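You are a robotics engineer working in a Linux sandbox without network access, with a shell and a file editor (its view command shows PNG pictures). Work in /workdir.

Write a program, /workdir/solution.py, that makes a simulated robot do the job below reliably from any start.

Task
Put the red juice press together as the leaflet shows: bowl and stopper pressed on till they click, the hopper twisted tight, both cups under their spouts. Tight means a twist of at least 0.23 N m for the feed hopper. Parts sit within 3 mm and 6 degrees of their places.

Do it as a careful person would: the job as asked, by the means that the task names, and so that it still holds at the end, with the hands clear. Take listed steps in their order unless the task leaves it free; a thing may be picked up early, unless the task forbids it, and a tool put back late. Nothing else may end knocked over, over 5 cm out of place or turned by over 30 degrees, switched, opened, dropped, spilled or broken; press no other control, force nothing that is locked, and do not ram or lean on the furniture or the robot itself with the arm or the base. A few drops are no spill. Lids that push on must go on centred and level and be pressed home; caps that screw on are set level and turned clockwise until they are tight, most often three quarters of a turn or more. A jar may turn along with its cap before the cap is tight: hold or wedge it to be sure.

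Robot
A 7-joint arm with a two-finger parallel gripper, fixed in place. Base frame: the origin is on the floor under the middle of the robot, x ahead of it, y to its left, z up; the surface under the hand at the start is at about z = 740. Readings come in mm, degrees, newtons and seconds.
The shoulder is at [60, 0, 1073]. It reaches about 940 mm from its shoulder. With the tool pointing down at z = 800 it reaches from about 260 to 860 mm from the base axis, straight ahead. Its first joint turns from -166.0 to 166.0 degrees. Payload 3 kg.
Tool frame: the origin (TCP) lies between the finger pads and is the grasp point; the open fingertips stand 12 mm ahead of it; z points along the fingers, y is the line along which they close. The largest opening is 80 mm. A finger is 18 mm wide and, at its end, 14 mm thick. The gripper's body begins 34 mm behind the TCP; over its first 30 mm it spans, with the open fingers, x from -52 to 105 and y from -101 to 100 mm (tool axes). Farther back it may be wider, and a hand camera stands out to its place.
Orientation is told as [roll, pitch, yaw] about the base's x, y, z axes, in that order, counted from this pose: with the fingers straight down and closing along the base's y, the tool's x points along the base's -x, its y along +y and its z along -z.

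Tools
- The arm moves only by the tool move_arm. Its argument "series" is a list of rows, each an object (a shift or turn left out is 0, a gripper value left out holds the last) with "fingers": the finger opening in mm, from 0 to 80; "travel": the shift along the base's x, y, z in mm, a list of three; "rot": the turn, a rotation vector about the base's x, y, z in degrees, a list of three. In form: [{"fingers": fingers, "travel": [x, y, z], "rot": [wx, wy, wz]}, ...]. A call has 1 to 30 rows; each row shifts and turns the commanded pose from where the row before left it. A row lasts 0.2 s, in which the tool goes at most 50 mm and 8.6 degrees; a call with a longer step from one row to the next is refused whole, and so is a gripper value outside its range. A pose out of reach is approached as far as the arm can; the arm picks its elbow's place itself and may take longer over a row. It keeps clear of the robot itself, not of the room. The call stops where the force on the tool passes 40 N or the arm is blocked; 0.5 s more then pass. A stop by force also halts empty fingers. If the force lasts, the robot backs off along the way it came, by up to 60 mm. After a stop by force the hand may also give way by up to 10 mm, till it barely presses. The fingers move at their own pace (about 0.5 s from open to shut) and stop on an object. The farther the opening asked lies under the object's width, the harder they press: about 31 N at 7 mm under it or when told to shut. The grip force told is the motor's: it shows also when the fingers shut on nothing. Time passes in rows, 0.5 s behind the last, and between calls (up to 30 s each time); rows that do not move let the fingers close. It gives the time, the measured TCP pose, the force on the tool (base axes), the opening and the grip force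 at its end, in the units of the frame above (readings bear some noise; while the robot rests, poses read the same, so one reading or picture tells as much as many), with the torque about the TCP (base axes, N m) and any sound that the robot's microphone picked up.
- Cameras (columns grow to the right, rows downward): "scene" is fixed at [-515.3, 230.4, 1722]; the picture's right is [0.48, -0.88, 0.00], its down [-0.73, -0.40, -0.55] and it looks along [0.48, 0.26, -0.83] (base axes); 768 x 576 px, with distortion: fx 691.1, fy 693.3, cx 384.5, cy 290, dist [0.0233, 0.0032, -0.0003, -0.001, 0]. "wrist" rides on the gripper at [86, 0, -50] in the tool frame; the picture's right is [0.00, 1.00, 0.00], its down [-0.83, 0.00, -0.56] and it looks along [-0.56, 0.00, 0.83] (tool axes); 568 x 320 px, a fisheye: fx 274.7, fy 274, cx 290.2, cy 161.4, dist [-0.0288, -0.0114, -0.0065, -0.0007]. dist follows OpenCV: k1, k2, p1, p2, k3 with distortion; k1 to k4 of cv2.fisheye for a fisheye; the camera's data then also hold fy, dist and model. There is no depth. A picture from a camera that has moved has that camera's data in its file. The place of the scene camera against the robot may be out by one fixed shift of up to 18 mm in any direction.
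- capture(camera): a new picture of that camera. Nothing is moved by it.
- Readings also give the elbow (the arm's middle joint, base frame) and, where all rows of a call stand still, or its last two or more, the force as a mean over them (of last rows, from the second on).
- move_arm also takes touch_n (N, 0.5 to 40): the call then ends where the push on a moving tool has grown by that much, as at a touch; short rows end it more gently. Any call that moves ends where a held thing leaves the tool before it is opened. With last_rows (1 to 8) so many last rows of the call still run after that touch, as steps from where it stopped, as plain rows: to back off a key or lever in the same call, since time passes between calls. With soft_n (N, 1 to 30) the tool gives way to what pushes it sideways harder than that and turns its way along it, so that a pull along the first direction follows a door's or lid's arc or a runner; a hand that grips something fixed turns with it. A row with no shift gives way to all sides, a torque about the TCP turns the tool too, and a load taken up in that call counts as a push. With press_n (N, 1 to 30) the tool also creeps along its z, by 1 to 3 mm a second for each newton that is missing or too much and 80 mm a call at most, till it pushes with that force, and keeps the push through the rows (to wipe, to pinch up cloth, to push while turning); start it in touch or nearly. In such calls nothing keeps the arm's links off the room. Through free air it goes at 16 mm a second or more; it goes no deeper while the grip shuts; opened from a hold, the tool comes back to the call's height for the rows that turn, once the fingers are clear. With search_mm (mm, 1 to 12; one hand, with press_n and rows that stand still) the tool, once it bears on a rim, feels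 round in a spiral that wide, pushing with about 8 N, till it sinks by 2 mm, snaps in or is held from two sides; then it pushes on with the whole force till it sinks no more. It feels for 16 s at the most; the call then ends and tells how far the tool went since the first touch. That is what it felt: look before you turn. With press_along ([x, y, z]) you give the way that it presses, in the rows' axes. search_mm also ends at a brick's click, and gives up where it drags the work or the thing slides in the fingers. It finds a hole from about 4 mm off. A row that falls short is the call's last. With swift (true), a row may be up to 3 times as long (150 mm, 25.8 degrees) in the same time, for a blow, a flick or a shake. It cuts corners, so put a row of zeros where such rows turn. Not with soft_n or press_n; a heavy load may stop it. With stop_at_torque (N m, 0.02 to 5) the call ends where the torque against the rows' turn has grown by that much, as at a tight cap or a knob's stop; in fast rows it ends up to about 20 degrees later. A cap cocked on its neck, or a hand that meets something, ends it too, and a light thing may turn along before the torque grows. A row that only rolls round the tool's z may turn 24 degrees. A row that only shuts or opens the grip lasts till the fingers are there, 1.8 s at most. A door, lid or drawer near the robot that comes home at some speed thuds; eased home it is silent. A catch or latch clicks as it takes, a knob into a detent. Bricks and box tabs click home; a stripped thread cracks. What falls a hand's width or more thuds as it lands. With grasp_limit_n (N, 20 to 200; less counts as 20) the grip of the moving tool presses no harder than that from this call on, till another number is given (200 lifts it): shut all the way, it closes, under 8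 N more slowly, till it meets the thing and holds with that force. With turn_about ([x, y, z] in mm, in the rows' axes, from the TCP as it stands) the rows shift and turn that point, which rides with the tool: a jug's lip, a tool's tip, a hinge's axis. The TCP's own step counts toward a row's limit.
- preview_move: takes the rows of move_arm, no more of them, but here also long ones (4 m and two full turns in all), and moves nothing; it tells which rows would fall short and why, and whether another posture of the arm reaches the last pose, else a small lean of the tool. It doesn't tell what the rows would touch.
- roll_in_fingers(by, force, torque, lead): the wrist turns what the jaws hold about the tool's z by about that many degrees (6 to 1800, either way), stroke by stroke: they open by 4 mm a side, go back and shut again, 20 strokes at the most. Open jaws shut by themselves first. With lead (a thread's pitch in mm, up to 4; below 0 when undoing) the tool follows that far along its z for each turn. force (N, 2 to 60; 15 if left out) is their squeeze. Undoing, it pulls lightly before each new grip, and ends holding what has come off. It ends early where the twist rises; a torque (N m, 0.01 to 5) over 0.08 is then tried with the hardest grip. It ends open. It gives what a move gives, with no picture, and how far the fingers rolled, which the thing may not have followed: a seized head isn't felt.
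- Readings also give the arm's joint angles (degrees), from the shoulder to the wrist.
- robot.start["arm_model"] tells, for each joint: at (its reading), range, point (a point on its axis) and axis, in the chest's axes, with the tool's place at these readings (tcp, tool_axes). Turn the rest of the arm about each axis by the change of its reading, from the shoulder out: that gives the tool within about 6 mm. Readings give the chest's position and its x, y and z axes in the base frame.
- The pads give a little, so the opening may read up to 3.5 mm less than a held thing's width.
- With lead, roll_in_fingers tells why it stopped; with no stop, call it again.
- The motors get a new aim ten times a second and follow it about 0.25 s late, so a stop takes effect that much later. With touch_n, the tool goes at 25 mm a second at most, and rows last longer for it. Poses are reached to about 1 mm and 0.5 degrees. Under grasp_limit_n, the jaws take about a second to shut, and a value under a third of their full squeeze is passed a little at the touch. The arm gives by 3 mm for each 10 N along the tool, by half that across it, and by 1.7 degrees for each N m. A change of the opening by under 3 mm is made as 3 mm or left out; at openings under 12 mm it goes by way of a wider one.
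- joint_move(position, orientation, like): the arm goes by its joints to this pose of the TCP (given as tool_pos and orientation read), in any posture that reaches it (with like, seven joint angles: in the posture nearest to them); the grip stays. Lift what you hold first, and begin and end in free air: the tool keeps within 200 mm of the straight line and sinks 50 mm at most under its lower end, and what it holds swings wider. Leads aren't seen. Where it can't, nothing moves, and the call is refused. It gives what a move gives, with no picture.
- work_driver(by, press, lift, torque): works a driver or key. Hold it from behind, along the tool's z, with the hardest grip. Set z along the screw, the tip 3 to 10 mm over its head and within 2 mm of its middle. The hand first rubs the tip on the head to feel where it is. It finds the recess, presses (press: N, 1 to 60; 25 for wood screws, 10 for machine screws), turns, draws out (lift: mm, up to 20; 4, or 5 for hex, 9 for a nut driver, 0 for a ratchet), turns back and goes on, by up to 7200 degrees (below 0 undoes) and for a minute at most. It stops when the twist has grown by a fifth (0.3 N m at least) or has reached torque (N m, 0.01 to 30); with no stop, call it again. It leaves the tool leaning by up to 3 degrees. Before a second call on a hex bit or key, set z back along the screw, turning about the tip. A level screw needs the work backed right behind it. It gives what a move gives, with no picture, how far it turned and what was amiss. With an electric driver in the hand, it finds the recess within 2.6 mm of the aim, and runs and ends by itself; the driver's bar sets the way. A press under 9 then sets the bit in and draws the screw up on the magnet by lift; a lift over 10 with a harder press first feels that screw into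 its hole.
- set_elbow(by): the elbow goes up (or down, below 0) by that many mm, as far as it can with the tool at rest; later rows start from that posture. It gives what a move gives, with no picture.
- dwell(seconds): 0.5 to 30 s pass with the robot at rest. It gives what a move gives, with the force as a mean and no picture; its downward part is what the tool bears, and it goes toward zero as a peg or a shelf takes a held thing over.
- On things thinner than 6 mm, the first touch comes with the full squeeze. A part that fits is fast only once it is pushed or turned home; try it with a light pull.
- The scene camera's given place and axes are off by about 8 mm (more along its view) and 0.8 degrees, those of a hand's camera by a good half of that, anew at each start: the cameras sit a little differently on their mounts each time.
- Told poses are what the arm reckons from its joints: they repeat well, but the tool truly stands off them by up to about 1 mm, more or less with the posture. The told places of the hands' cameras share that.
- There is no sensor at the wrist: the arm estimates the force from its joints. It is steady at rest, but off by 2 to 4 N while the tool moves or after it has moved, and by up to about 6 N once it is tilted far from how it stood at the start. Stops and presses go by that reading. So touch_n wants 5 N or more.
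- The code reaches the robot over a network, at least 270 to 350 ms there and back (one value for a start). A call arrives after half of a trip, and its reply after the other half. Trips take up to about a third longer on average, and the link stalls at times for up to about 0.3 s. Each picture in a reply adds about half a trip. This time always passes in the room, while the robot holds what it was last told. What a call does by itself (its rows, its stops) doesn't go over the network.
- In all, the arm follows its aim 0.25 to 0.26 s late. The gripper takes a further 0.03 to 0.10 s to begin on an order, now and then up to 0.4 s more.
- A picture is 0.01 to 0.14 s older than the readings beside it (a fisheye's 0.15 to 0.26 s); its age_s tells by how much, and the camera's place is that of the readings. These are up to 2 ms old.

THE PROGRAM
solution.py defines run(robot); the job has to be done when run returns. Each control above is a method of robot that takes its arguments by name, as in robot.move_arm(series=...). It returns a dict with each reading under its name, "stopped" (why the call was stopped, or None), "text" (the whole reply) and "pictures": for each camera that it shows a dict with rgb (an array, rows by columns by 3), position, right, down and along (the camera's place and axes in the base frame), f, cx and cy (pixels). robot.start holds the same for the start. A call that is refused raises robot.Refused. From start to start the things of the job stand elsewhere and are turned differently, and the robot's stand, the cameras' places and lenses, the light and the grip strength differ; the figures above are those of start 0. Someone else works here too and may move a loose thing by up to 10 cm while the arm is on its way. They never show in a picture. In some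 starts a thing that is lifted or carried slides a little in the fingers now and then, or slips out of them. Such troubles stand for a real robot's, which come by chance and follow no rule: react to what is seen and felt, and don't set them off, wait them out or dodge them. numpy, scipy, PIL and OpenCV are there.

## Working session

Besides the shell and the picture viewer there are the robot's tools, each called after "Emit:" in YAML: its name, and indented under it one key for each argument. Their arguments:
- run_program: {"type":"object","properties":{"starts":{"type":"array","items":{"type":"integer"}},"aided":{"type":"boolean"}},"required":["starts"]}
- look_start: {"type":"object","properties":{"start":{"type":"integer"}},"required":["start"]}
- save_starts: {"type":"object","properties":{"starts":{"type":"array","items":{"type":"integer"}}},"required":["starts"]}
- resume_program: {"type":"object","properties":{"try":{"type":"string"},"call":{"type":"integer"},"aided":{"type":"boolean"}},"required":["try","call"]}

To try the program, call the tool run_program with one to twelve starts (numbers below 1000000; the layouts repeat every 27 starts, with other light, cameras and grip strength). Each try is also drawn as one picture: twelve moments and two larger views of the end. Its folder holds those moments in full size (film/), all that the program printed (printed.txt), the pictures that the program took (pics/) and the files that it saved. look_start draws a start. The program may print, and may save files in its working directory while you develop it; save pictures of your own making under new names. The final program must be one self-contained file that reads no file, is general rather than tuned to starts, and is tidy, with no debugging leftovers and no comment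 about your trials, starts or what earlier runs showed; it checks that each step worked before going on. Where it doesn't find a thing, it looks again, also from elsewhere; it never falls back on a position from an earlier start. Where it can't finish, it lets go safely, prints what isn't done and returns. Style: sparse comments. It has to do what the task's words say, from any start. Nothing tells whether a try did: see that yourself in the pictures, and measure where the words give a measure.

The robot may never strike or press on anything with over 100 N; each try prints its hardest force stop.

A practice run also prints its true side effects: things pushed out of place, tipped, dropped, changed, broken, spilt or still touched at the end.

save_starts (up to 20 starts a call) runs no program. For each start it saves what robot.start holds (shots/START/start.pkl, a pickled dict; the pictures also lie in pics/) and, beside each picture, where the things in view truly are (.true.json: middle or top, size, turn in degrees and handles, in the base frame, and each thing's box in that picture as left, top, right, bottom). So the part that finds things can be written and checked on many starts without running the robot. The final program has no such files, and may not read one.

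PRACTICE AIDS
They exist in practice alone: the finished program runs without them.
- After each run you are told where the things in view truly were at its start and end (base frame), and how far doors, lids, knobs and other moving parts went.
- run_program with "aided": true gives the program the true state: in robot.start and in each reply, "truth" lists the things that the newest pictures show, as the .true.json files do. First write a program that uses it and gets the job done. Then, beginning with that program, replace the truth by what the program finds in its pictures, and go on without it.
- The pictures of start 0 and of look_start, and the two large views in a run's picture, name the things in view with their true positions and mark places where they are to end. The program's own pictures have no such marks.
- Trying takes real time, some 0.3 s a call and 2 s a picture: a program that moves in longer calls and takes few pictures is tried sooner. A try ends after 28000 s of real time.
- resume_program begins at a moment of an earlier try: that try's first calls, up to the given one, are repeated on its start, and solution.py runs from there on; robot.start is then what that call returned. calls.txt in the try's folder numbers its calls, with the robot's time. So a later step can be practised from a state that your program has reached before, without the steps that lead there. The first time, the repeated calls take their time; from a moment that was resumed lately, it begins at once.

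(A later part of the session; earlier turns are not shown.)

```bash
cd /workdir; cat src/4_vision.py src/5_arm.py
```

```text
# ---------------------------------------------------------------- vision

class View:
    """A wrist picture. The mount holds the camera's true offset, as a shift and a turn in its own axes."""

    def __init__(self, picture, mount, tool, opening):
        self.lens, self.mount, self.opening = picture, mount, opening
        told = pose(picture['position'], np.array([picture['right'], picture['down'], picture['along']]).T)
        told = 0.6 * told + 0.4 * tool @ CAMERA
        u, _, v = np.linalg.svd(told[:3, :3].T)
        self.told_axes, self.told_place = u @ v, told[:3, 3]
        self.tool = pose(self.told_place, self.told_axes.T) @ inverse(CAMERA)
        smooth = cv2.GaussianBlur(picture['rgb'].astype(np.float32), (0, 0), 0.7)
        self.gx, self.gy = (cv2.Scharr(np.log(smooth + 25), -1, *order) / 32 for order in ((1, 0), (0, 1)))
        red, green, blue = cv2.split(np.log(smooth + 12))
        light = (red + green + blue) / 3
        self.colour = cv2.merge([red - green - 0.13, blue - green + 0.16, light - np.percentile(light[40:240, 60:500], 85)])
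        self.mask_fingers()

    def mask_fingers(self):
        height, width = self.colour.shape[:2]
        self.free, self.maps = np.zeros((height, width), np.uint8), {}
        cv2.circle(self.free, (width // 2, height // 2), int(0.48 * width), 1, -1)
        self.free[[0, 1, -2, -1]] = 0
        for side, box in product((-1, 1), FINGER):
            self.mask(carry(self.tool, finger_skin(box, self.opening, side, 50)))

    def mask(self, points):
        hull = cv2.convexHull(np.int32(np.round(self.project(points))))
        cv2.fillConvexPoly(self.free, hull, 0)
        cv2.polylines(self.free, [hull], True, 0, 3)
        self.maps = {}

    @property
    def place(self):
        return self.told_place + self.mount[:3] @ self.told_axes

    @property
    def axes(self):
        return cv2.Rodrigues(np.radians(self.mount[3:]))[0].T @ self.told_axes

    def pixel(self, q):
        lens, k = self.lens, self.lens['dist']
        r = np.hypot(q[..., 0], q[..., 1]) + 1e-9
        t = np.minimum(np.arctan2(r, q[..., 2]), 1.4)
        scale = t * np.polyval([k[3], k[2], k[1], k[0], 1], t * t) / r
        return q[..., :2] * scale[..., None] * [lens['f'], lens['fy']] + [lens['cx'], lens['cy']]

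    def project(self, points):
        return self.pixel((points - self.place) @ self.axes.T)

    def slopes(self, points):
        """Camera coordinates, pixels, and how the pixels change with the camera coordinates."""
        q = (points - self.place) @ self.axes.T
        uv = self.pixel(q)
        return q, uv, np.stack([self.pixel(q + 0.1 * e) - uv for e in np.eye(3)], -1) * 10

    @staticmethod
    def sample(image, uv):
        uv = uv.astype(np.float32).reshape(-1, uv.shape[-2], 2)
        return cv2.remap(image, uv[..., 0], uv[..., 1], cv2.INTER_LINEAR)

    def edge_maps(self, slack):
        """Edge strength over its surroundings for eight directions, spread by slack pixels."""
        if slack not in self.maps:
            layers = []
            for angle in np.arange(8) * np.pi / 8:
                across, along = (np.sqrt(((self.gx * np.cos(a) + self.gy * np.sin(a)) ** 2).mean(2)) for a in (angle, angle + np.pi / 2))
                strength = np.float32(np.maximum(across - along, 0) ** 2)
                strength = cv2.dilate(strength / (strength + 0.018 ** 2), np.ones((2 * slack - 1,) * 2))
                layers.append(cv2.GaussianBlur(strength, (0, 0), 0.6 * slack) - 0.7 * cv2.blur(strength, (27, 27)))
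            self.maps[slack] = np.float32(layers) * self.free
        return self.maps[slack]


def likeness(seen, colours):
    tolerance = 0.06 + 0.3 * np.hypot(colours[:, 0], colours[:, 1])
    miss = (seen - np.float32(colours)) / np.float32(np.c_[tolerance, tolerance, np.full(len(colours), 0.4)])
    return np.exp(-0.5 * np.einsum('...i,...i->...', miss, miss))


def scan(shape, T, shifts, views, slack, most=5):
    """How well the shape matches, in edges and colour, at the pose T moved by each of the shifts."""
    sums, middle = np.zeros((4, len(shifts))), carry(T, shape.middle)
    for view in nearest_views(views, middle, most):
        points, tangents, spots, colours = shape.template(carry(inverse(T), view.place), 1 + (slack > 2))
        q, uv, D = view.slopes(carry(T, np.vstack([points, spots, shape.middle])))
        slide = np.float32(shifts @ view.axes.T)
        moved = np.float32(uv - uv[-1])[:-1] + (slide @ np.float32(D - D[-1])[:-1].reshape(-1, 3).T).reshape(len(shifts), -1, 2)
        moved = np.int32(moved + np.float32(view.pixel(q[-1] + slide) + 0.5)[:, None])
        height, width = view.free.shape
        cell = np.clip(moved[..., 1], 0, height - 1) * width + np.clip(moved[..., 0], 0, width - 1)
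        n, free, weight = len(points), view.free.take(cell), 300 / np.linalg.norm(q[-1])
        along = np.einsum('nij,nj->ni', D[:n], tangents @ T[:3, :3].T @ view.axes.T)
        layer = np.int32(np.rint(heading(along) / 22.5 + 4)) % 8
        sums[0] += weight * view.edge_maps(slack).take(cell[:, :n] + layer * height * width).mean(1)
        sums[1] += weight * free[:, :n].mean(1)
        if len(spots):
            sums[2] += weight * (likeness(view.colour.reshape(-1, 3).take(cell[:, n:], 0), colours) * free[:, n:]).mean(1)
            sums[3] += weight * free[:, n:].mean(1)
    return np.maximum(sums[0], 0) / (sums[1] + 0.3) * (0.1 + sums[2] / (sums[3] + 0.3))


def nearest_views(views, point, most):
    costs = []
    for view in views:
        q = view.axes @ (point - view.place)
        off = np.abs(view.pixel(q) - [view.lens['cx'], view.lens['cy']]) / [290, 185]
        costs.append(np.linalg.norm(q) * (1 + off.max() ** 4) if off.max() < 1 else np.inf)
    return [views[i] for i in np.argsort(costs)[:most] if np.isfinite(costs[i])]


def best_match(shape, poses, shifts, views, slack):
    scores = np.array([scan(shape, T, shifts, views, slack) for T in poses])
    which, where = np.unravel_index(scores.argmax(), scores.shape)
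    return scores[which, where], shifted(poses[which], shifts[where])


def match(shape, T, views):
    return scan(shape, T, np.zeros((1, 3)), views, 2)[0]


def grid(reach, step):
    ticks = np.arange(-int(reach / step), int(reach / step) + 1) * step
    return np.stack(np.meshgrid(ticks, ticks, [0.0]), -1).reshape(-1, 3)


def edge_profiles(view, shape, T, about, frame, reach):
    """Edge candidates across each outline point, and how the point moves with the pose and the mount."""
    points, tangents = shape.outline(carry(inverse(T), view.place))
    points = carry(T, points)
    q, uv, D = view.slopes(points)
    normal = unit(np.einsum('nij,nj->ni', D, tangents @ T[:3, :3].T @ view.axes.T)[:, ::-1] * [1, -1])
    seen = view.sample(view.free, uv)[0] > 0
    if seen.sum() < 8:
        return None
    points, q, uv, D, normal = (a[seen] for a in (points, q, uv, D, normal))
    g = np.einsum('ni,nij->nj', normal, D)
    G = g @ view.axes
    J = np.c_[G @ frame, np.radians(np.cross(points - about, G)) @ frame, -g, np.radians(np.cross(g, q))]
    offsets = np.arange(-reach - 0.5, reach + 0.6, 0.5)
    line = uv[:, None] + normal[:, None] * offsets[:, None]
    gx, gy, nx, ny = view.sample(view.gx, line), view.sample(view.gy, line), normal[:, :1, None], normal[:, 1:, None]
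    across, along = np.sqrt(((gx * nx + gy * ny) ** 2).mean(-1)), np.sqrt(((gx * ny - gy * nx) ** 2).mean(-1))
    a, b, c = across[:, :-2], across[:, 1:-1], across[:, 2:]
    strength = np.where((b >= a) & (b > c), np.maximum(b - along[:, 1:-1], 0), 0) ** 2
    where = offsets[1:-1] + np.clip(0.25 * (a - c) / (a - 2 * b + c - 1e-9), -0.25, 0.25)
    strength = strength / (strength + 0.018 ** 2)
    best = np.argsort(-strength, axis=1)[:, :reach + 1]
    return J, np.take_along_axis(where, best, 1), np.take_along_axis(strength, best, 1)


def fit(shape, T, views, spread, reaches=(8, 3), about=None, frame=np.eye(3)):
    """Moves the shape onto the edges in the views; returns its pose and the share of its outline that is matched.

    The spread says how far it may shift and turn in the frame's axes; six more numbers free the camera mount.
    """
    spread, random, total, quality = np.array(spread, float) + 1e-4, np.random.default_rng(1), np.zeros(len(spread)), 0.0
    about = carry(T, shape.middle) if about is None else about
    for reach in reaches:
        found = [p for p in (edge_profiles(view, shape, T, about, frame, reach) for view in views) if p]
        if not found:
            return T, 0.0
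        J, where, strength = (np.vstack(part) for part in zip(*found))
        J, x = J[:, :len(spread)], np.zeros(len(spread))
        if reach > 3:
            some, offsets = slice(None, None, len(J) // 500 + 1), np.arange(-reach - 1, reach + 1.1, 0.5)
            sigma = np.minimum(spread, 0.6 * reach / (np.sqrt((J ** 2).mean(0)) + 1e-6))
            samples = random.normal(size=(1200, len(x))) * sigma
            for width in np.geomspace(reach / 4 + 0.5, 0.8, 6):
                table = (strength[some, None] * np.exp(-0.5 * ((where[some, None] - offsets[:, None]) / width) ** 2)).max(2)
                cell = np.clip(np.rint((samples @ J[some].T - offsets[0]) * 2), 0, len(offsets) - 1).astype(int)
                score = table[np.arange(len(table)), cell].mean(1) - 0.002 * (((total + samples) / spread) ** 2).sum(1)
                elite = samples[np.argsort(-score)[:30]]
                x = elite[0]
                samples = elite[random.integers(12, size=1200)] + random.normal(size=(1200, 30)) @ (elite - elite.mean(0)) / 8
                samples[0] = x
        for width in (1.2, 1.2, 1, 1, 1, 0.9, 0.9, 0.8, 0.8, 0.8):
            weights = strength * np.exp(-0.5 * ((where - (J @ x)[:, None]) / width) ** 2)
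            best = np.arange(len(J)), weights.argmax(1)
            w, prior = weights[best], 4 / spread ** 2
            x = np.linalg.solve(J.T @ (J * w[:, None]) + np.diag(prior), J.T @ (w * where[best]) - prior * total)
        spin, quality = turn(frame @ x[3:6]), w.mean()
        T = pose(about + frame @ x[:3] + spin @ (T[:3, 3] - about), spin @ T[:3, :3])
        about, total = about + frame @ x[:3], total + x
        if len(x) > 6:
            views[0].mount += x[6:]
    return T, quality


def red_spots(picture, height):
    """Where the larger red patches of a scene picture lie at that height, the largest first."""
    rgb = cv2.GaussianBlur(picture['rgb'].astype(np.float32), (0, 0), 1.5) + 8
    red = np.uint8((rgb[..., 0] > 2.3 * rgb[..., 1]) & (rgb[..., 0] > 45))
    _, _, stats, middles = cv2.connectedComponentsWithStats(red)
    K = np.array([[picture['f'], 0, picture['cx']], [0, picture['fy'], picture['cy']], [0, 0, 1]])
    spots = []
    for i in 1 + np.argsort(-stats[1:, cv2.CC_STAT_AREA]):
        if stats[i, cv2.CC_STAT_AREA] > 100:
            x, y = cv2.undistortPoints(middles[i].reshape(1, 1, 2), K, np.array(picture['dist'])).ravel()
            ray = np.array([x, y, 1]) @ [picture['right'], picture['down'], picture['along']]
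            spots.append(picture['position'] + ray * (height - picture['position'][2]) / ray[2])
    return spots


# ---------------------------------------------------------------- the arm

class Kinematics:
    def __init__(self, start):
        model, chest = start['arm_model'], np.array(start['chest axes']).T
        self.zero, self.range = np.array(model['at']), np.array(model['range'])
        self.points = np.array(model['point']) @ chest.T + start['chest position']
        self.axes = unit(np.array(model['axis']) @ chest.T)
        self.tcp = chest @ model['tcp'] + start['chest position']
        self.tool = chest @ np.array(model['tool_axes']).T
        self.shoulder = self.points[0]

    def forward(self, joints):
        R, t, points, axes = np.tile(np.eye(3), (len(joints), 1, 1)), np.zeros((len(joints), 3)), [], []
        for point, axis, angle in zip(self.points, self.axes, (joints - self.zero).T):
            points.append(R @ point + t)
            axes.append(R @ axis)
            R = R @ turn(angle[:, None] * axis)
            t = points[-1] - R @ point
        return R @ self.tcp + t, R @ self.tool, np.stack(points, 1), np.stack(axes, 1)

    def solve(self, poses):
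        """Elbow-up postures for the poses, and how many degrees each has to spare (below 0: out of reach)."""
        place, axes = poses[:, :3, 3], poses[:, :3, :3]
        joints = np.tile([0.0, 25, 0, 105, 0, 50, 0], (len(poses), 1))
        joints[:, 0] = heading(place - self.shoulder)
        joints[:, 6] = wrap(joints[:, 0] - yaw_and_swing(axes)[0], -45)
        for step in range(24):
            tcp, tool, points, hinges = self.forward(joints)
            error = np.c_[(place - tcp) / 300, np.radians(turn_of(axes @ tool.transpose(0, 2, 1)))]
            J = np.concatenate([np.cross(hinges, tcp[:, None] - points) / 300, hinges], 2).transpose(0, 2, 1)
            pull = -np.radians(joints) * [0, 0, 0.5, 0, 0.15, 0, 0] * (step < 18)
            wanted = error[..., None] - J @ pull[..., None]
            move = pull + (J.transpose(0, 2, 1) @ np.linalg.solve(J @ J.transpose(0, 2, 1) + 2e-4 * np.eye(6), wanted))[..., 0]
            joints = joints + np.degrees(move * np.minimum(1, 0.4 / (np.abs(move).max(1, keepdims=True) + 1e-9)))
            joints[:, 3] = np.maximum(joints[:, 3], 30)
        low, high = self.range.T.copy()
        low[3:6], high[4] = (38, -100, 6), 100
        spare = np.minimum(joints - low, high - joints).min(1) - 4
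        return joints, np.where(np.linalg.norm(error, axis=1) < 0.005, spare, -90)


class Arm:
    def __init__(self, robot):
        self.robot, self.kinematics = robot, Kinematics(robot.start)
        self.reply, self.sounds, self.held_width = robot.start, [], None
        self.aim = self.tool

    @property
    def tool(self):
        axes = Rotation.from_euler('xyz', self.reply['orientation'], degrees=True).as_matrix()
        return pose(self.reply['tool_pos'], axes @ FINGERS_DOWN)

    @property
    def force(self):
        return np.array(self.reply['ft_force'])

    def bearing(self, place):
        return heading(place - self.kinematics.shoulder)

    def distance(self, place):
        return np.linalg.norm((place - self.kinematics.shoulder)[..., :2], axis=-1)

    def note(self, reply):
        self.reply = reply
        self.sounds.append(str(reply.get('heard') or ''))
        if reply['stopped'] or any(key.startswith('out of reach') for key in reply):
            self.aim = self.tool
        if self.held_width is not None and ('left the tool' in str(reply['stopped']) or abs(reply['opening'] - self.held_width) > 4):
            self.held_width = None
            raise Trouble('it slipped out of the fingers')
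        return reply['stopped']

    def rows_to(self, poses, speed):
        rows, last = [], self.aim
        for T in poses:
            shift, spin = T[:3, 3] - last[:3, 3], turn_of(T[:3, :3] @ last[:3, :3].T)
            count = int(max(np.linalg.norm(shift) / speed, np.linalg.norm(spin) / 8.5)) + 1
            rows += [{'travel': (shift / count).tolist(), 'rot': (spin / count).tolist()}] * count
            last = T
        return rows

    def move(self, *poses, speed=40, **options):
        """Goes straight from pose to pose; tells why it stopped, if it did."""
        rows = self.rows_to(poses, speed)
        if 'fingers' in options:
            rows[0] = dict(rows[0], fingers=float(options.pop('fingers')))
        self.aim = poses[-1]
        for first in range(0, len(rows), 30):
            if self.note(self.robot.move_arm(series=rows[first:first + 30], **options)):
                break
        return self.reply['stopped']

    def fingers(self, opening):
        self.note(self.robot.move_arm(series=[{'fingers': float(opening)}]))

    def heard(self, sound, since):
        return any(sound in entry for entry in self.sounds[since:])

    def can_follow(self, poses):
        rows = self.rows_to(poses, 400)
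        try:
            return 'would fall short' not in self.robot.preview_move(series=self.merged(rows))
        except self.robot.Refused:
            return False

    @staticmethod
    def merged(rows):
        """Joins equal rows into long ones."""
        groups = []
        for row in rows:
            if groups and groups[-1][0] is row:
                groups[-1][1] += 1
            else:
                groups.append([row, 1])
        return [{key: [v * count for v in row[key]] for key in row} for row, count in groups]

    def arc(self, start, goal, fineness=1):
        """Poses on a curve round the shoulder, turning the way that the last joint allows."""
        ends, shoulder = [], self.kinematics.shoulder
        joint7 = self.reply['joint angles'][6]
        for T, middle in ((start, -joint7), (goal, 45)):
            yaw, tip = yaw_and_swing(T[:3, :3])
            bearing = self.bearing(T[:3, 3])
            ends.append(np.r_[self.distance(T[:3, 3]), bearing, T[2, 3], wrap(yaw - bearing, middle), tip])
        count = int(fineness * (np.abs(ends[1] - ends[0])[:4] / [120, 12, 120, 40]).max()) + 1
        return [pose(polar(*v[:3]) + shoulder * [1, 1, 0], turn(v[4:]) @ tool_axes(v[1] + v[3]))
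                for v in np.linspace(*ends, count + 1)[1:]]

    def change_posture(self, T, like=None):
        angles = Rotation.from_matrix(T[:3, :3] @ FINGERS_DOWN).as_euler('xyz', degrees=True)
        options = {} if like is None else {'like': like.tolist()}
        try:
            reply = self.robot.joint_move(position=T[:3, 3].tolist(), orientation=angles.tolist(), **options)
        except self.robot.Refused:
            return False
        self.aim = T
        return not self.note(reply)

    def is_at(self, T, within=4.0):
        return (np.linalg.norm(self.tool[:3, 3] - T[:3, 3]) < within
                and np.linalg.norm(turn_of(self.tool[:3, :3] @ T[:3, :3].T)) < within)
```

```bash
cd /workdir; cat src/6_parts.py src/7_bench.py
```

```text
# ---------------------------------------------------------------- the parts

class Grip:
    """A place on a part for the pads, which meet it so far ahead of the TCP. Inner grips spread the fingers."""

    def __init__(self, height, width, cost=0.0, radius=0.0, ahead=0.0, inner=False):
        self.height, self.width, self.cost, self.radius, self.ahead, self.inner = height, width, cost, radius, ahead, inner
        self.loose = width - 22 if inner else min(80, width + 20)
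        self.tight = min(80, width + 9) if inner else 0

    def grasp(self, lean):
        return backed(pose((0, self.radius, self.height), tool_axes(0, lean)), self.ahead)

    def suits(self, shape, lean):
        T = self.grasp(lean)
        coming = min(shape.distance(carry(backed(T, by), hand_skin(self.loose, 3))).min() for by in (0, 8, 16, 28))
        holding = shape.distance(carry(T, hand_skin(self.width + (-9 if self.inner else 7), 3))).min()
        return coming > 2 and holding > 0 and (abs(lean) <= 25 or not self.inner)


class Part:
    """The seat is its place on the motor; it comes into that from so far above. Rests are the tilts that it can lie at."""

    def __init__(self, name, shape, seat=(0, 0, 0), entry=0, grips=(), rests=(), plain=None):
        self.name, self.shape, self.seat, self.entry, self.grips, self.rests = name, shape, pose(seat), entry, grips, rests
        self.plain, self.is_round = plain or shape, plain is None
        self.pose, self.home, self.lost_at, self.seated = None, None, None, False

    @property
    def middle(self):
        return carry(self.pose, self.shape.middle)

    @cached_property
    def holds(self):
        leans = np.r_[-170:-50:10, -50:50:5, 50:181:10]
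        return [(grip, lean) for grip in self.grips for lean in leans if grip.suits(self.plain, lean)]


def wall_grips(height, radius, thickness, cost, ahead=3):
    return [Grip(height, thickness, cost, side * radius, ahead) for side in (-1, 1)]


def leaflet_steps():
    cup = [Grip(49, 55.6), Grip(57, 56.2, 0.7), Grip(64, 56.4, 1.5), Grip(36, 54.6, 1), Grip(10, 52.6, 4)]
    bowl = [Grip(71, 75.8, ahead=6, inner=True), Grip(73, 75.8, 1, ahead=7, inner=True), *wall_grips(75, 53.9, 3.2, 8)]
    cage = [Grip(62, 65.9, ahead=5, inner=True), *wall_grips(63, 48.6, 4.7, 8), *wall_grips(3, 48.6, 4.7, 10)]
    strainer = [Grip(69, 51, ahead=2, inner=True), *wall_grips(69, 42.1, 6.2, 8), Grip(12, 69, 10, ahead=4)]
    return [
        Part('juice cup', JUICE_CUP, (*GREEN_RING, 12), 7, cup, (88, 180)),
        Part('pulp cup', PULP_CUP, (*GREY_RING, 12), 7, cup, (88, 180)),
        Part('bowl', BOWL, (0, 0, 98), 30, bowl, (90, 180), PLAIN_BOWL),
        Part('wiper cage', CAGE, (0, 0, 103), 77, cage, (90, 180)),
        Part('strainer', STRAINER, (0, 0, 103), 77, strainer, (79, 180)),
        Part('auger', AUGER, (0, 0, 111), 69, [Grip(66, 13.5, ahead=4), Grip(67, 13.5, 1, ahead=6), Grip(22, 55, 6, ahead=4)], (70, 90, 116)),
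        Part('hopper', HOPPER, (0, 0, 172), 10, [Grip(54, 48.3), Grip(70, 55, 6, ahead=3)], (118,)),
        Part('pusher', PUSHER, (0, 0, 188), 58, [Grip(73, 26.8, ahead=4), Grip(74, 26.8, 1, ahead=6), Grip(30, 38.6, 5), Grip(8, 38.6, 6)], (80, 130, 180)),
        Part('stopper', STOPPER, (*SOCKET, 117), 8, [Grip(17, 17.6, ahead=7.5), Grip(13, 17.6, 6, ahead=9)], (90, 180))]


# ---------------------------------------------------------------- what stands where

class Bench:
    def __init__(self, kinematics):
        self.kinematics, self.area = kinematics, None
        self.motor, self.leaflet, self.parts = Part('motor', MOTOR), Part('leaflet', LEAFLET), leaflet_steps()

    def things(self, but=None):
        return [thing for thing in (self.motor, self.leaflet, *self.parts) if thing.pose is not None and thing is not but]

    def seat(self, part):
        return self.motor.pose @ part.seat

    def shift_motor(self, T):
        for part in self.parts:
            if part.seated:
                part.pose = T @ inverse(self.motor.pose) @ part.pose
        self.motor.pose = T

    def fence(self, points):
        """The hand keeps over the area between the shoulder and these points, as walls may stand beyond it."""
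        self.area = ConvexHull(np.vstack([points, self.kinematics.shoulder])[:, :2]).equations

    def outside(self, points):
        return (points[..., :2] @ self.area[:, :2].T + self.area[:, 2]).max(-1)

    def clearance(self, points, but=None, most=40):
        """For each set of points, how near it comes to any thing."""
        nearest = np.full(points.shape[:-1], most, np.float32)
        low, high = points.min(-2), points.max(-2)
        for thing in self.things(but):
            middle, size = thing.middle, thing.shape.size + most
            for i in np.flatnonzero(apart(np.clip(middle, low, high), middle) < size):
                near = apart(points[i], middle) < size
                distance = thing.shape.distance(carry(inverse(thing.pose), points[i, near]))
                nearest[i, near] = np.minimum(nearest[i, near], distance)
        return nearest.min(-1)

    def judge(self, tools, body, but=None, floor=BOARD, room=2.5, rise=0):
        """The cost of each tool pose; infinite if it is out of reach, also when raised, or the body has no room."""
        cost, lean = np.full(len(tools), np.inf), between(tools[:, :3, 2], -UP)
        good = np.flatnonzero((lean < 52) & (tools[:, 2, 3] + (tools[:, 2, :3] @ body.T).min(1) > floor + 1))
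        if len(good):
            raised = tools[good] + np.outer([0, 0, rise, 0], [0, 0, 0, 1])
            spare = self.kinematics.solve(np.vstack([tools[good], raised]))[1].reshape(2, -1).min(0)
            good, spare = good[spare > 0], spare[spare > 0]
        if len(good):
            points = carry(np.float32(tools[good]), body)
            clear = self.clearance(points, but, room + 14)
            cost[good] = np.where(clear > room, (lean[good] / 15) ** 2 + (room + 14 - clear) / 4 + np.maximum(12 - spare, 0) / 4
                                  + np.maximum(self.outside(points[:, ::7]).max(1) - 60, 0) / 12, np.inf)
        return cost

    def viewpoints(self, point, count, distance, body, subject=None, aside=0.0):
        """Tool poses from which the camera sees the point from different sides."""
        bearing, tools, costs = heading(point - self.kinematics.shoulder), [], []
        for yaw, lean, further in product(range(-90, 200, 30), (-14, 0, 14), (0, 60, 140)):
            R = tool_axes(bearing + yaw, lean)
            sight = R @ unit(CAMERA[:3, 2] + [0, aside, 0])
            tools.append(pose(point - (distance + further) * sight - R @ CAMERA[:3, 3], R))
            costs.append(further / 35)
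        tools = np.array(tools)
        sights = carry(tools, CAMERA[None, :3, 3])[:, 0] - point
        costs = costs + self.judge(tools, body, floor=850, room=25) + np.where(self.outside(carry(tools, body[::7])).max(1) > 90, np.inf, 0)
        if subject:
            costs += 5 * (self.clearance(point + sights[:, None] * np.linspace(0.1, 1, 40)[:, None], subject) < 4)
        chosen = []
        while len(chosen) < count and np.isfinite(costs).any():
            chosen.append(costs.argmin())
            costs += 8 * np.exp(-(between(sights, sights[chosen[-1]]) / 35) ** 2)
            costs[chosen[-1]] = np.inf
        return [tools[i] for i in sorted(chosen)]

    def detect(self, part, views, centre, reach, any_way_up=True, ruled_out=()):
        """The best match for the part within reach of the centre, as a score and a pose."""
        shape, shifts = part.plain, grid(80, 8)
        stances = [(0, 0)] + [(tilt, h) for tilt in part.rests * any_way_up for h in range(0, 360, 20 if tilt < 180 else 360)]
        tiles = grid(reach + 70, 160) + [*centre[:2], 745]
        tiles = tiles[apart(tiles[:, :2], self.kinematics.shoulder[:2]) < 1020]
        if not len(tiles):
            return 0.0, None
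        places = (tiles[:, None] + shifts).reshape(-1, 3)
        scores = np.array([np.concatenate([scan(shape, shifted(shape.resting(*stance), tile), shifts, views, 3) for tile in tiles])
                           for stance in stances])
        scores[:, apart(places[:, :2], centre[:2]) > reach] = 0
        for place in ruled_out:
            scores[:, apart(places[:, :2], place[:2]) < 30] = 0
        best, least = (0.0, None), max(0.55 * scores.max(), 0.04)
        for _ in range(6):
            which, where = np.unravel_index(scores.argmax(), scores.shape)
            if scores[which, where] < least:
                break
            alike = [stances[which][0] == tilt and abs(wrap(h - stances[which][1])) < 50 for tilt, h in stances]
            scores[np.ix_(alike, apart(places, places[where]) < 30)] = 0
            T = self.settle(part, views, places[where], *stances[which])
            if self.has_room(part, T):
                best = max(best, (match(part.shape, T, views), T), key=lambda found: found[0])
        return best

    def has_room(self, part, T):
        points = carry(T, np.vstack([part.plain.middle, part.plain.skin[::5]]))
        for thing in self.things(part):
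            if thing is not self.leaflet and apart(points[0, :2], thing.middle[:2]) < 0.55 * thing.shape.size:
                return False
        behind = self.leaflet.pose is not None and (np.abs(carry(inverse(self.leaflet.pose), points[0])[:2] - [0, 80]) < [220, 170]).all()
        return not behind

    def settle(self, part, views, place, tilt, towards):
        """The exact pose of a part that lies about so."""
        shape = part.plain
        if tilt % 180:
            stances = [(tilt + more, towards + by, z) for more, by, z in product((-7, 0, 7), (-10, 0, 10), (TABLE, BOARD))]
        else:
            stances = [(tilt, 0, TABLE), (tilt, 0, BOARD)]
            stances += [(tilt + more, h, TABLE) for more in (8, 17) if more > shape.least_tilt for h in range(0, 360, 45)]
        _, T = best_match(shape, [shifted(shape.resting(t, h), [*place[:2], z]) for t, h, z in stances], grid(12, 3), views, 2)
        if not part.is_round:
            _, T = best_match(part.shape, [T @ pose(axes=rz(yaw)) for yaw in range(0, 360, 10)], grid(3, 3), views, 2)
        return self.refine(part, T, nearest_views(views, place, 6))

    @staticmethod
    def refine(part, T, views, reaches=(6, 3)):
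        """Fits a loose part; one that is nearly level is taken to stand flat on the table or a board."""
        shape, twist = part.shape, 0 if part.is_round else 5
        T, _ = fit(shape, T, views, [3, 3, 3, 4, 4, twist], reaches, frame=T[:3, :3])
        up = UP * np.sign(T[2, 2])
        if between(T[:3, 2], up) < shape.least_tilt:
            axes, middle = turn(swing(T[:3, 2], up)) @ T[:3, :3], carry(T, shape.middle)
            level = TABLE if middle[2] - shape.middle[2] < (TABLE + BOARD) / 2 - 1 else BOARD
            if abs(middle[2] - shape.middle[2] - level) < 6:
                middle[2] = level + shape.middle[2]
            T, _ = fit(shape, pose(middle - axes @ shape.middle, axes), views, [3, 3, 0.3, 0, 0, twist], (3, 3))
        return T

    def plan(self, part, goals, rise, steepest=180, banned=()):
        """A grip, the tool's pose on the part and one of the goals, such that it can be taken and put there."""
        holds = [(grip, lean, yaw) for grip, lean in part.holds if abs(lean) <= steepest for yaw in range(0, 360, 15)]
        grasps = np.array([pose(axes=rz(yaw)) @ grip.grasp(lean) for grip, lean, yaw in holds])
        costs = np.array([grip.cost + (min(abs(lean), 45) / 20) ** 2 for grip, lean, _ in holds])
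        tools = part.pose @ grasps
        for tool in banned:
            costs += 6 * (np.linalg.norm(turn_of(tools[:, :3, :3] @ tool[:3, :3].T), axis=1) < 25)
        for grip in part.grips:
            these = np.array([hold[0] is grip for hold in holds])
            costs[these] += self.judge(tools[these], hand_skin(grip.loose), part, carry(part.pose, part.shape.skin)[:, 2].min(), rise=120)
        order = [i for i in np.argsort(costs) if np.isfinite(costs[i])]
        if part.is_round:
            order = list({holds[i][:2]: i for i in reversed(order)}.values())
            order.sort(key=costs.__getitem__)
        best, batch = (np.inf, None), 240 // max(len(goals), 1)
        for first in range(0, len(order) * bool(goals), batch):
            some = order[first:first + batch]
            if costs[some[0]] + min(extra for _, extra in goals) + 1 > best[0]:
                break
            for grip in {holds[i][0] for i in some}:
                pairs = [(i, goal, extra) for i in some if holds[i][0] is grip for goal, extra in goals]
                totals = self.judge_places(part, grip, np.array([goal @ grasps[i] for i, goal, _ in pairs]), rise)
                totals += [costs[i] + extra for i, _, extra in pairs]
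                i, goal, _ = pairs[totals.argmin()]
                best = min(best, (totals.min(), (grip, grasps[i], goal)), key=lambda entry: entry[0])
        return best[1]

    def judge_places(self, part, grip, tools, rise):
        tools = tools + np.outer([0, 0, 7 if part.shape is CAGE else 1, 0], [0, 0, 0, 1])
        return self.judge(tools, hand_skin(grip.loose), part, TABLE, rise=rise)

    def seat_goals(self, part):
        return [(self.seat(part) @ pose(axes=rz(yaw)), 0.0) for yaw in range(0, 360, 15 if part.is_round else 360)]

    def rest_goals(self, part, tilt):
        """Free places on the table for the part at that tilt."""
        places = grid(700, 35) + [*self.motor.pose[:2, 3], BOARD + 20]
        radius = apart(places[:, :2], self.kinematics.shoulder[:2])
        loose = np.array([p.home for p in self.parts if p.home is not None])
        edges = ConvexHull(np.vstack([loose, self.motor.middle])[:, :2]).equations
        good = ((places[:, :2] @ edges[:, :2].T + edges[:, 2]).max(1) < -45) & (radius > 400) & (radius < 740)
        places, radius = places[good], radius[good]
        room = self.clearance(places[:, None], part, 160) - part.shape.size
        costs = np.where(room > 10, np.maximum(90 - room, 0) / 20 + np.abs(radius - 600) / 100
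                         + apart(places[:, None, :2], loose[:, :2]).min(1) / 40, np.inf)
        goals = []
        while len(goals) < 4 * 12 and np.isfinite(costs).any():
            i = costs.argmin()
            for h in range(0, 360, 30):
                T = pose(axes=rz(h)) @ part.shape.resting(tilt, 0)
                goals.append((shifted(T, [*places[i, :2], BOARD]), costs[i]))
            costs[apart(places, places[i]) < 80] = np.inf
        if not tilt:
            return goals
        onward = np.full(len(goals), np.inf)
        for grip, lean in part.holds:
            if 40 <= lean <= 50 and not grip.inner:
                tools = np.array([goal @ pose(axes=rz(yaw)) @ grip.grasp(lean) for goal, _ in goals for yaw in (0, 180)])
                onward = np.minimum(onward, self.judge(tools, hand_skin(grip.loose), part, room=10).reshape(-1, 2).min(1))
        return [(goal, cost + min(more, 30)) for (goal, cost), more in zip(goals, onward)]
```

```bash
cd /workdir; cat src/8_job.py
```

```text
# ---------------------------------------------------------------- the job

class Job:
    def __init__(self, robot):
        self.robot, self.arm, self.mount = robot, Arm(robot), np.zeros(6)
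        self.bench = Bench(self.arm.kinematics)
        self.held, self.grip, self.in_hand = None, None, None

    # ------------------------------------------------------------ moving

    def body(self):
        """The hand and what it holds, as points in tool axes."""
        hand = hand_skin(round(self.arm.reply['opening']))
        return np.vstack([hand, np.float32(carry(self.in_hand, self.held.shape.skin))]) if self.held else hand

    def routes(self, goal):
        """Ways over everything, the lowest first: straight up, then round the shoulder to above the goal."""
        start, body, rises = self.arm.aim, self.body(), (0, 25, 55, 90, 130, 180, 240, 310)

        def is_clear(poses):
            points = carry(np.float32(poses), body)
            return points[..., 2].min() > 850 and self.bench.clearance(points, self.held, 25).min() > 20

        ups, downs = ([shifted(T, UP * rise) for rise in rises if is_clear([shifted(T, UP * rise)])] for T in (start, goal))
        for up, down in sorted(product(ups, downs), key=lambda ends: ends[0][2, 3] + ends[1][2, 3]):
            if is_clear(self.arm.arc(up, down, 4)):
                yield [up, *self.arm.arc(up, down)]

    def travel(self, goal, beyond=()):
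        """Goes to a pose in free air, in a posture from which the poses beyond are in reach."""
        arm = self.arm
        way = next((way for way in islice(self.routes(goal), 3) if arm.can_follow([*way, goal, *beyond])), None)
        if way is None:
            self.change_posture(goal)
            way = next((way for way in islice(self.routes(goal), 3) if arm.can_follow([*way, goal, *beyond])), None)
        if way is None:
            raise Trouble('the arm finds no way there')
        speed = 25 if self.held else 40
        if apart(way[0][:3, 3], arm.aim[:3, 3]) > 1 and arm.move(way[0], speed=speed) or arm.move(*way[1:], speed=speed):
            raise Trouble('the arm was stopped on its way')
        if way[-1][2, 3] - goal[2, 3] > 1 and arm.move(goal, speed=10, touch_n=8):
            raise Trouble('something is in the way')
        if not arm.is_at(goal):
            raise Trouble('the arm fell short')

    def change_posture(self, goal):
        arm = self.arm

        def high(T):
            place = arm.kinematics.shoulder + polar(np.clip(arm.distance(T[:3, 3]), 430, 600), arm.bearing(T[:3, 3]))
            return pose([*place[:2], 1130], T[:3, :3])

        arm.move(shifted(arm.aim, UP * np.clip(1090 - arm.aim[2, 3], 0, 300)))
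        arm.move(high(arm.aim))
        if not arm.change_posture(high(goal), arm.kinematics.solve(high(goal)[None])[0][0]):
            arm.change_posture(high(goal))

    # ------------------------------------------------------------ looking

    def picture(self):
        picture = self.robot.capture(camera='wrist')['pictures']['wrist']
        return View(picture, self.mount, self.arm.tool, self.arm.reply['opening'])

    def look_at(self, point, count, distance, subject=None):
        tools = self.bench.viewpoints(point, count, distance, self.body(), subject, 0.6 if self.held else 0.0)
        views = []
        for tool in tools if self.arm.reply['joint angles'][6] > -45 else tools[::-1]:
            way = next(self.routes(tool), None)
            if way is None or not self.arm.can_follow([*way, tool]):
                continue
            self.travel(tool)
            views.append(self.picture())
            if self.held:
                views[-1].mask(carry(views[-1].tool @ self.in_hand, self.held.shape.skin))
        if len(views) < min(2, len(tools)):
            for tool in tools[:2]:
                self.travel(tool)
                views.append(self.picture())
        return views

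    def search_motor(self, views, near, reach):
        poses = [pose([*near[:2], TABLE], rz(yaw)) for yaw in range(0, 360, 10)]
        _, T = best_match(MOTOR, poses, grid(reach, 8), views, 4)
        return fit(MOTOR, T, views, [10, 10, 2, 0, 0, 6], (16, 8))

    def find_motor(self):
        arm, bench = self.arm, self.bench
        for swerve in (0, 35, -70, 35):
            if swerve:
                self.travel(turned(arm.aim, swerve, arm.kinematics.shoulder))
            for spot in red_spots(self.robot.capture(camera='scene')['pictures']['scene'], 795)[:2]:
                bearing = arm.bearing(spot)
                bench.fence([spot + polar(260, bearing + side) for side in (-100, 100)])
                views = self.look_at(spot, 3, 330)
                T, quality = self.search_motor(views, spot, 130)
                debug('motor', T, quality, match(MOTOR, T, views))
                if quality > 0.3:
                    bench.motor.pose = T
                    return views
        raise Trouble('the motor was not found')

    def find_leaflet(self, views):
        place = self.bench.motor.pose[:3, 3]
        bearing = self.arm.bearing(place)
        poses = [pose(tile + place + polar(250, bearing), rz(bearing + yaw)) for tile in grid(400, 180) for yaw in range(-150, -29, 6)]
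        score, T = best_match(LEAFLET, poses, grid(90, 12), views, 5)
        debug('leaflet', T, score)
        if score > 0.06:
            self.bench.leaflet.pose = fit(LEAFLET, T, views, [15, 15, 1, 0, 0, 5], (16, 8))[0]

    def sweep(self):
        """Pictures of the table to either side of the motor."""
        place = self.bench.motor.pose[:3, 3]
        bearing = self.arm.bearing(place)
        return [view for side in (-98, 98) for view in self.look_at(place + polar(300, bearing + side, 40), 3, 360)]

    def survey(self):
        """Finds everything, and how the camera sits on its mount."""
        bench = self.bench
        views = self.find_motor()
        place = bench.motor.pose[:3, 3]
        bearing = self.arm.bearing(place)
        bench.fence([place + polar(radius, bearing + side) for radius, side in ((300, -100), (170, -30), (170, 30), (300, 100))])
        views += self.sweep()
        self.find_leaflet(views)
        views += self.look_at(place + UP * 55, 5, 240)
        bench.motor.pose, quality = fit(MOTOR, bench.motor.pose, views, [8, 8, 1.2, 0, 0, 4, 4, 4, 5, 0.6, 0.6, 0.6], (12, 8, 5, 3, 3))
        debug('calibrated', bench.motor.pose, quality, self.mount)
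        for view in views:
            view.mask_fingers()
        for part in sorted(bench.parts, key=lambda part: part.shape in (PULP_CUP, PUSHER, CAGE)):
            score, T = bench.detect(part, views, place, 720, False)
            if score > 0.1:
                part.pose, part.home = T, carry(T, part.shape.middle)
            debug('survey', part, T, score)
        homes = [part.home for part in bench.parts if part.home is not None]
        bench.fence(homes + [place + polar(110, angle) for angle in range(0, 360, 45)])

    def locate(self, part):
        """Finds a loose part exactly; gives the pictures that show it."""
        bench, ruled_out = self.bench, []
        for _ in range(6):
            if part.pose is None:
                self.search(part, ruled_out)
            expected = part.middle
            views = self.look_at(expected, 3, 150 if part.shape is STOPPER else 210, part)
            score, T = bench.detect(part, views, expected, 135)
            debug('locate', part, T, score)
            part.pose = T if score > 0.15 else None
            if part.pose is None:
                ruled_out.append(expected)
                part.lost_at = None if len(ruled_out) > 1 else expected
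            elif apart(part.middle, expected) < 30:
                self.check_neighbours(part, views)
                return views
        raise Trouble('it was not found')

    def search(self, part, ruled_out):
        bench = self.bench
        for centre, reach in [(part.lost_at, 260)] * (part.lost_at is not None) + [(bench.motor.middle, 760)]:
            if reach < 300:
                views = self.look_at(np.r_[centre[:2], 770], 4, 330)
            else:
                views = self.sweep() + self.look_at(centre, 4, 330)
            score, part.pose = bench.detect(part, views, centre, reach, ruled_out=ruled_out)
            debug('search', part, part.pose, score)
            if score > 0.1:
                return
        part.pose = None
        raise Trouble('it was not found')

    def check_neighbours(self, part, views):
        for other in self.bench.parts:
            if other is part or other.seated or other.pose is None or apart(other.middle, part.middle) > 300:
                continue
            score = match(other.shape, other.pose, views)
            if score < 0.15:
                better, T = self.bench.detect(other, views, other.middle, 125, False)
                if better > max(0.15, 1.5 * score):
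                    other.pose = T
                    debug('neighbour', other, T, better, score)

    def check_motor(self, count=3):
        """Looks at the press and follows it if it has moved."""
        bench = self.bench
        for _ in range(3):
            views = self.look_at(bench.motor.pose[:3, 3] + UP * 80, count, 250)
            T, quality = fit(MOTOR, bench.motor.pose, views, [2, 2, 0.3, 0, 0, 1], (6, 3, 3))
            debug('check motor', T, quality)
            if quality > 0.4:
                bench.shift_motor(T)
                return views
            T, quality = self.search_motor(views, bench.motor.pose[:3, 3], 130)
            if quality > 0.3:
                bench.shift_motor(T)
        raise Trouble('the motor is not where it was')

    def inspect(self):
        """Measures how the part sits in the fingers."""
        view, part = self.picture(), self.held
        tool = view.tool
        T, quality = fit(part.shape, tool @ self.in_hand, [view], [4, 0.5, 4, 1, 6, 2], (24, 10, 4, 3), tool[:3, 3], tool[:3, :3])
        debug('inspect', part, T, quality, inverse(tool) @ T @ inverse(self.in_hand))
        if quality > 0.25:
            self.in_hand = inverse(tool) @ T
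        view.mask(carry(tool @ self.in_hand, part.shape.skin))
        return view

    # ------------------------------------------------------------ handling

    def pick(self, part, grip, grasp, views):
        arm = self.arm
        arm.fingers(grip.loose)
        self.travel(backed(part.pose @ grasp, 45), [part.pose @ grasp])
        view = self.picture()
        T, quality = fit(part.shape, part.pose, [view], [3, 3, 0.5, 0, 0, 0], (8, 3))
        debug('before grasp', part, T, quality, match(part.shape, T, [view]), T[:3, 3] - part.pose[:3, 3])
        if quality < 0.25 or apart(T[:3, 3], part.pose[:3, 3]) > 4:
            raise Trouble('it has moved')
        part.pose = self.bench.refine(part, part.pose, views + [view], (3,))
        debug('grasp', part, part.pose)
        tool = part.pose @ grasp
        blocked = arm.move(backed(tool, 35), tool, speed=5, touch_n=6) and not arm.is_at(tool, 2.5)
        if not blocked:
            arm.fingers(grip.tight)
        debug('gripped', arm.reply['opening'], arm.force)
        if blocked or abs(arm.reply['opening'] - grip.width) > 3.5:
            arm.fingers(grip.loose)
            arm.move(backed(arm.aim, 45), speed=15)
            raise Trouble('the grasp did not take')
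        self.held, self.grip, self.in_hand, arm.held_width = part, grip, inverse(grasp), arm.reply['opening']
        self.inspect()
        if arm.move(shifted(arm.aim, UP * 25), speed=8):
            raise Trouble('it is caught')

    def let_go(self):
        arm, part = self.arm, self.held
        part.pose, self.held, arm.held_width = arm.tool @ self.in_hand, None, None
        arm.fingers(self.grip.loose)
        arm.aim = arm.aim if arm.is_at(arm.aim, 2) else arm.tool
        arm.move(backed(arm.aim, 45), speed=12)

    def height_over(self, goal):
        return (self.arm.tool @ self.in_hand)[2, 3] - goal[2, 3]

    def bring(self, goal, height):
        """Holds the part that high over the goal; gives the picture taken there."""
        self.travel(shifted(goal, UP * height) @ inverse(self.in_hand), [goal @ inverse(self.in_hand)])
        return self.inspect()

    def square_up(self, goal, height):
        tool = goal @ inverse(self.in_hand)
        if not np.isfinite(self.bench.judge_places(self.held, self.grip, shifted(tool, UP * 4)[None], 0)[0]):
            raise Trouble('it has slid too far in the fingers')
        self.arm.move(shifted(tool, UP * height), speed=10)

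    def lower(self, goal):
        """Lowers the part till it touches; tells how high it is then over the goal."""
        self.arm.move(shifted(goal, -UP * 12) @ inverse(self.in_hand), speed=3, touch_n=6)
        debug('lowered', self.height_over(goal), self.arm.force, self.arm.reply['stopped'])
        return self.height_over(goal)

    def set_down(self, goal):
        self.bring(goal, 30)
        self.square_up(goal, 25)
        self.lower(goal)
        self.let_go()

    def ease_off(self):
        """Takes the push off after the arm has pressed by itself."""
        arm = self.arm
        arm.move(shifted(arm.aim, UP * max(arm.force[2] - 3, 0.5) / 2.6), speed=5)
        arm.aim = arm.tool

    def feel_in(self):
        self.arm.note(self.robot.move_arm(series=[{}] * 3, press_n=10, press_along=[0, 0, -1], search_mm=4))
        debug('searched', self.arm.reply['text'])
        self.ease_off()

    def press(self, force):
        """Pushes down from a touch, up to that force or till it clicks."""
        arm = self.arm
        since, start, idle = len(arm.sounds), arm.aim, arm.force[2]
        for _ in range(8):
            missing = force - (arm.force[2] - idle)
            if missing < 2 or arm.heard('snap', since) or arm.move(shifted(arm.aim, -UP * min(missing / 2.6, 4)), speed=2):
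                break
            debug('press', arm.tool[2, 3], arm.force, arm.sounds[-1])
        arm.move(pose([*start[:2, 3], arm.tool[2, 3]], start[:3, :3]), speed=5)

    def twist(self, angle, axis, force, torque):
        """Turns the tool round an upright axis while it presses down; tells whether the torque stopped it."""
        arm = self.arm
        count = int(abs(angle) / 4) + 1
        poses = [turned(arm.aim, angle * (i + 1) / count, axis) for i in range(count)]
        stopped = arm.move(*poses, press_n=force, press_along=[0, 0, -1], stop_at_torque=torque)
        debug('twisted', arm.tool, arm.force, arm.reply['torque'], stopped, arm.sounds[-1])
        return 'torque' in str(stopped)

    def insert(self, part, goal):
        """Brings the part in the hand to its seat and lets go of it."""
        arm, bench = self.arm, self.bench
        offset = inverse(bench.motor.pose) @ goal
        allowed = {CAGE: 9, AUGER: 18, HOPPER: 7, STOPPER: 3.5}.get(part.shape, 3.5)
        for _ in range(3):
            view = self.bring(goal, part.entry + 25)
            T, quality = fit(MOTOR, bench.motor.pose, [view], [2, 2, 0.3, 0, 0, 1], (6, 3))
            debug('motor', T, quality, T[:3, 3] - bench.motor.pose[:3, 3])
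            if quality < 0.25 or apart(T[:3, 3], bench.motor.pose[:3, 3]) > 3:
                self.check_motor()
                goal = bench.motor.pose @ offset
                self.bring(goal, part.entry + 25)
            self.square_up(goal, part.entry + 15)
            since = len(arm.sounds)
            if self.lower(goal) > allowed:
                self.feel_in()
                self.lower(goal)
            if self.height_over(goal) <= allowed:
                break
            arm.move(shifted(goal, UP * (part.entry + 15)) @ inverse(self.in_hand), speed=8)
        else:
            raise Trouble('it does not go in')
        if part.shape is AUGER:
            sense = 1 if arm.reply['joint angles'][6] > -45 else -1
            for _ in range(4):
                if self.height_over(goal) > 3:
                    self.twist(24 * sense, goal[:3, 3], 8, 0.3)
            self.ease_off()
        if part.shape in (BOWL, STOPPER):
            self.press(30)
            if not arm.heard('snap', since):
                print(f'{part.name}: no click heard')
        debug('inserted', part, arm.tool @ self.in_hand, self.height_over(goal))
        self.let_go()
        part.pose = goal

    def tighten(self, hopper):
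        arm, grip = self.arm, hopper.grips[0]
        for _ in range(4):
            axis = self.bench.seat(hopper)[:3, 3]
            tool = pose(hopper.pose[:3, 3] + UP * grip.height, tool_axes(arm.bearing(axis) + 140))
            arm.fingers(80)
            self.travel(backed(tool, 50), [tool, turned(tool, -110, axis), turned(tool, -220, axis)])
            if arm.move(tool, speed=5, touch_n=6):
                raise Trouble('the fingers do not go round the hopper')
            arm.fingers(0)
            debug('gripped', arm.reply['opening'], arm.force, arm.reply['torque'])
            tight = any(self.twist(-110, axis, 8, 0.4) for _ in range(2))
            self.ease_off()
            arm.fingers(80)
            arm.aim = arm.tool
            arm.move(backed(arm.aim, 50), speed=12)
            if tight:
                return
        raise Trouble('it does not get tight')

    def verify(self, part):
        views = self.check_motor()
        seat = self.bench.seat(part)
        T, quality = fit(part.shape, seat, views, [3, 3, 3, 3, 3, 0 if part.is_round else 3], (8, 3))
        debug('verify', part, T, quality, T[:3, 3] - seat[:3, 3], between(T[:3, 2], UP), match(part.shape, T, views))
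        part.pose, part.seated = seat, True

    def fit_part(self, part, banned):
        """One try at a step; a part that cannot go straight to its seat is put down in a better way first."""
        bench = self.bench
        views = self.locate(part)
        plan = bench.plan(part, bench.seat_goals(part), part.entry + 40, 35, banned)
        direct = plan is not None
        tilt = between(part.pose[:3, 2], UP)
        for rest in [0] + [rest for rest in part.rests if rest < min(tilt + 15, 180)]:
            plan = plan or bench.plan(part, bench.rest_goals(part, rest), 60, banned=banned)
        if plan is None:
            raise Trouble('the hand cannot take it where it is')
        grip, grasp, goal = plan
        debug('plan', direct, grip.height, grip.radius, between(grasp[:3, 2], -UP), part.pose @ grasp, goal @ grasp)
        banned.append(part.pose @ grasp)
        self.pick(part, grip, grasp, views)
        banned.pop()
        if not direct:
            return self.set_down(goal)
        self.insert(part, goal)
        if part.shape is HOPPER:
            self.tighten(part)
        self.verify(part)

    def recover(self):
        """Leaves the hand empty and in free air."""
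        arm, part = self.arm, self.held
        if part and arm.held_width is None:
            part.pose, part.lost_at, self.held = None, (arm.tool @ self.in_hand)[:3, 3], None
            arm.fingers(self.grip.loose)
            self.robot.dwell(seconds=2)
        elif part:
            for tilt in (0, *part.rests):
                goals = [goal for goal, _ in self.bench.rest_goals(part, tilt)]
                costs = self.bench.judge_places(part, self.grip, np.array(goals) @ inverse(self.in_hand), 60)
                if np.isfinite(costs).any():
                    return self.set_down(goals[costs.argmin()])

    def assemble(self):
        self.survey()
        for part in self.bench.parts:
            banned = []
            for _ in range(10):
                try:
                    if self.held:
                        self.recover()
                    else:
                        self.fit_part(part, banned)
                except Trouble as trouble:
                    print(f'{part.name}: {trouble}')
                if part.seated:
                    break
            else:
                return


def run(robot):
    job = Job(robot)
    try:
        job.assemble()
    except Trouble as trouble:
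        print(trouble)
    left = [part.name for part in job.bench.parts if not part.seated]
    print('Not done: ' + ', '.join(left) if left else 'The juice press is assembled.')
```

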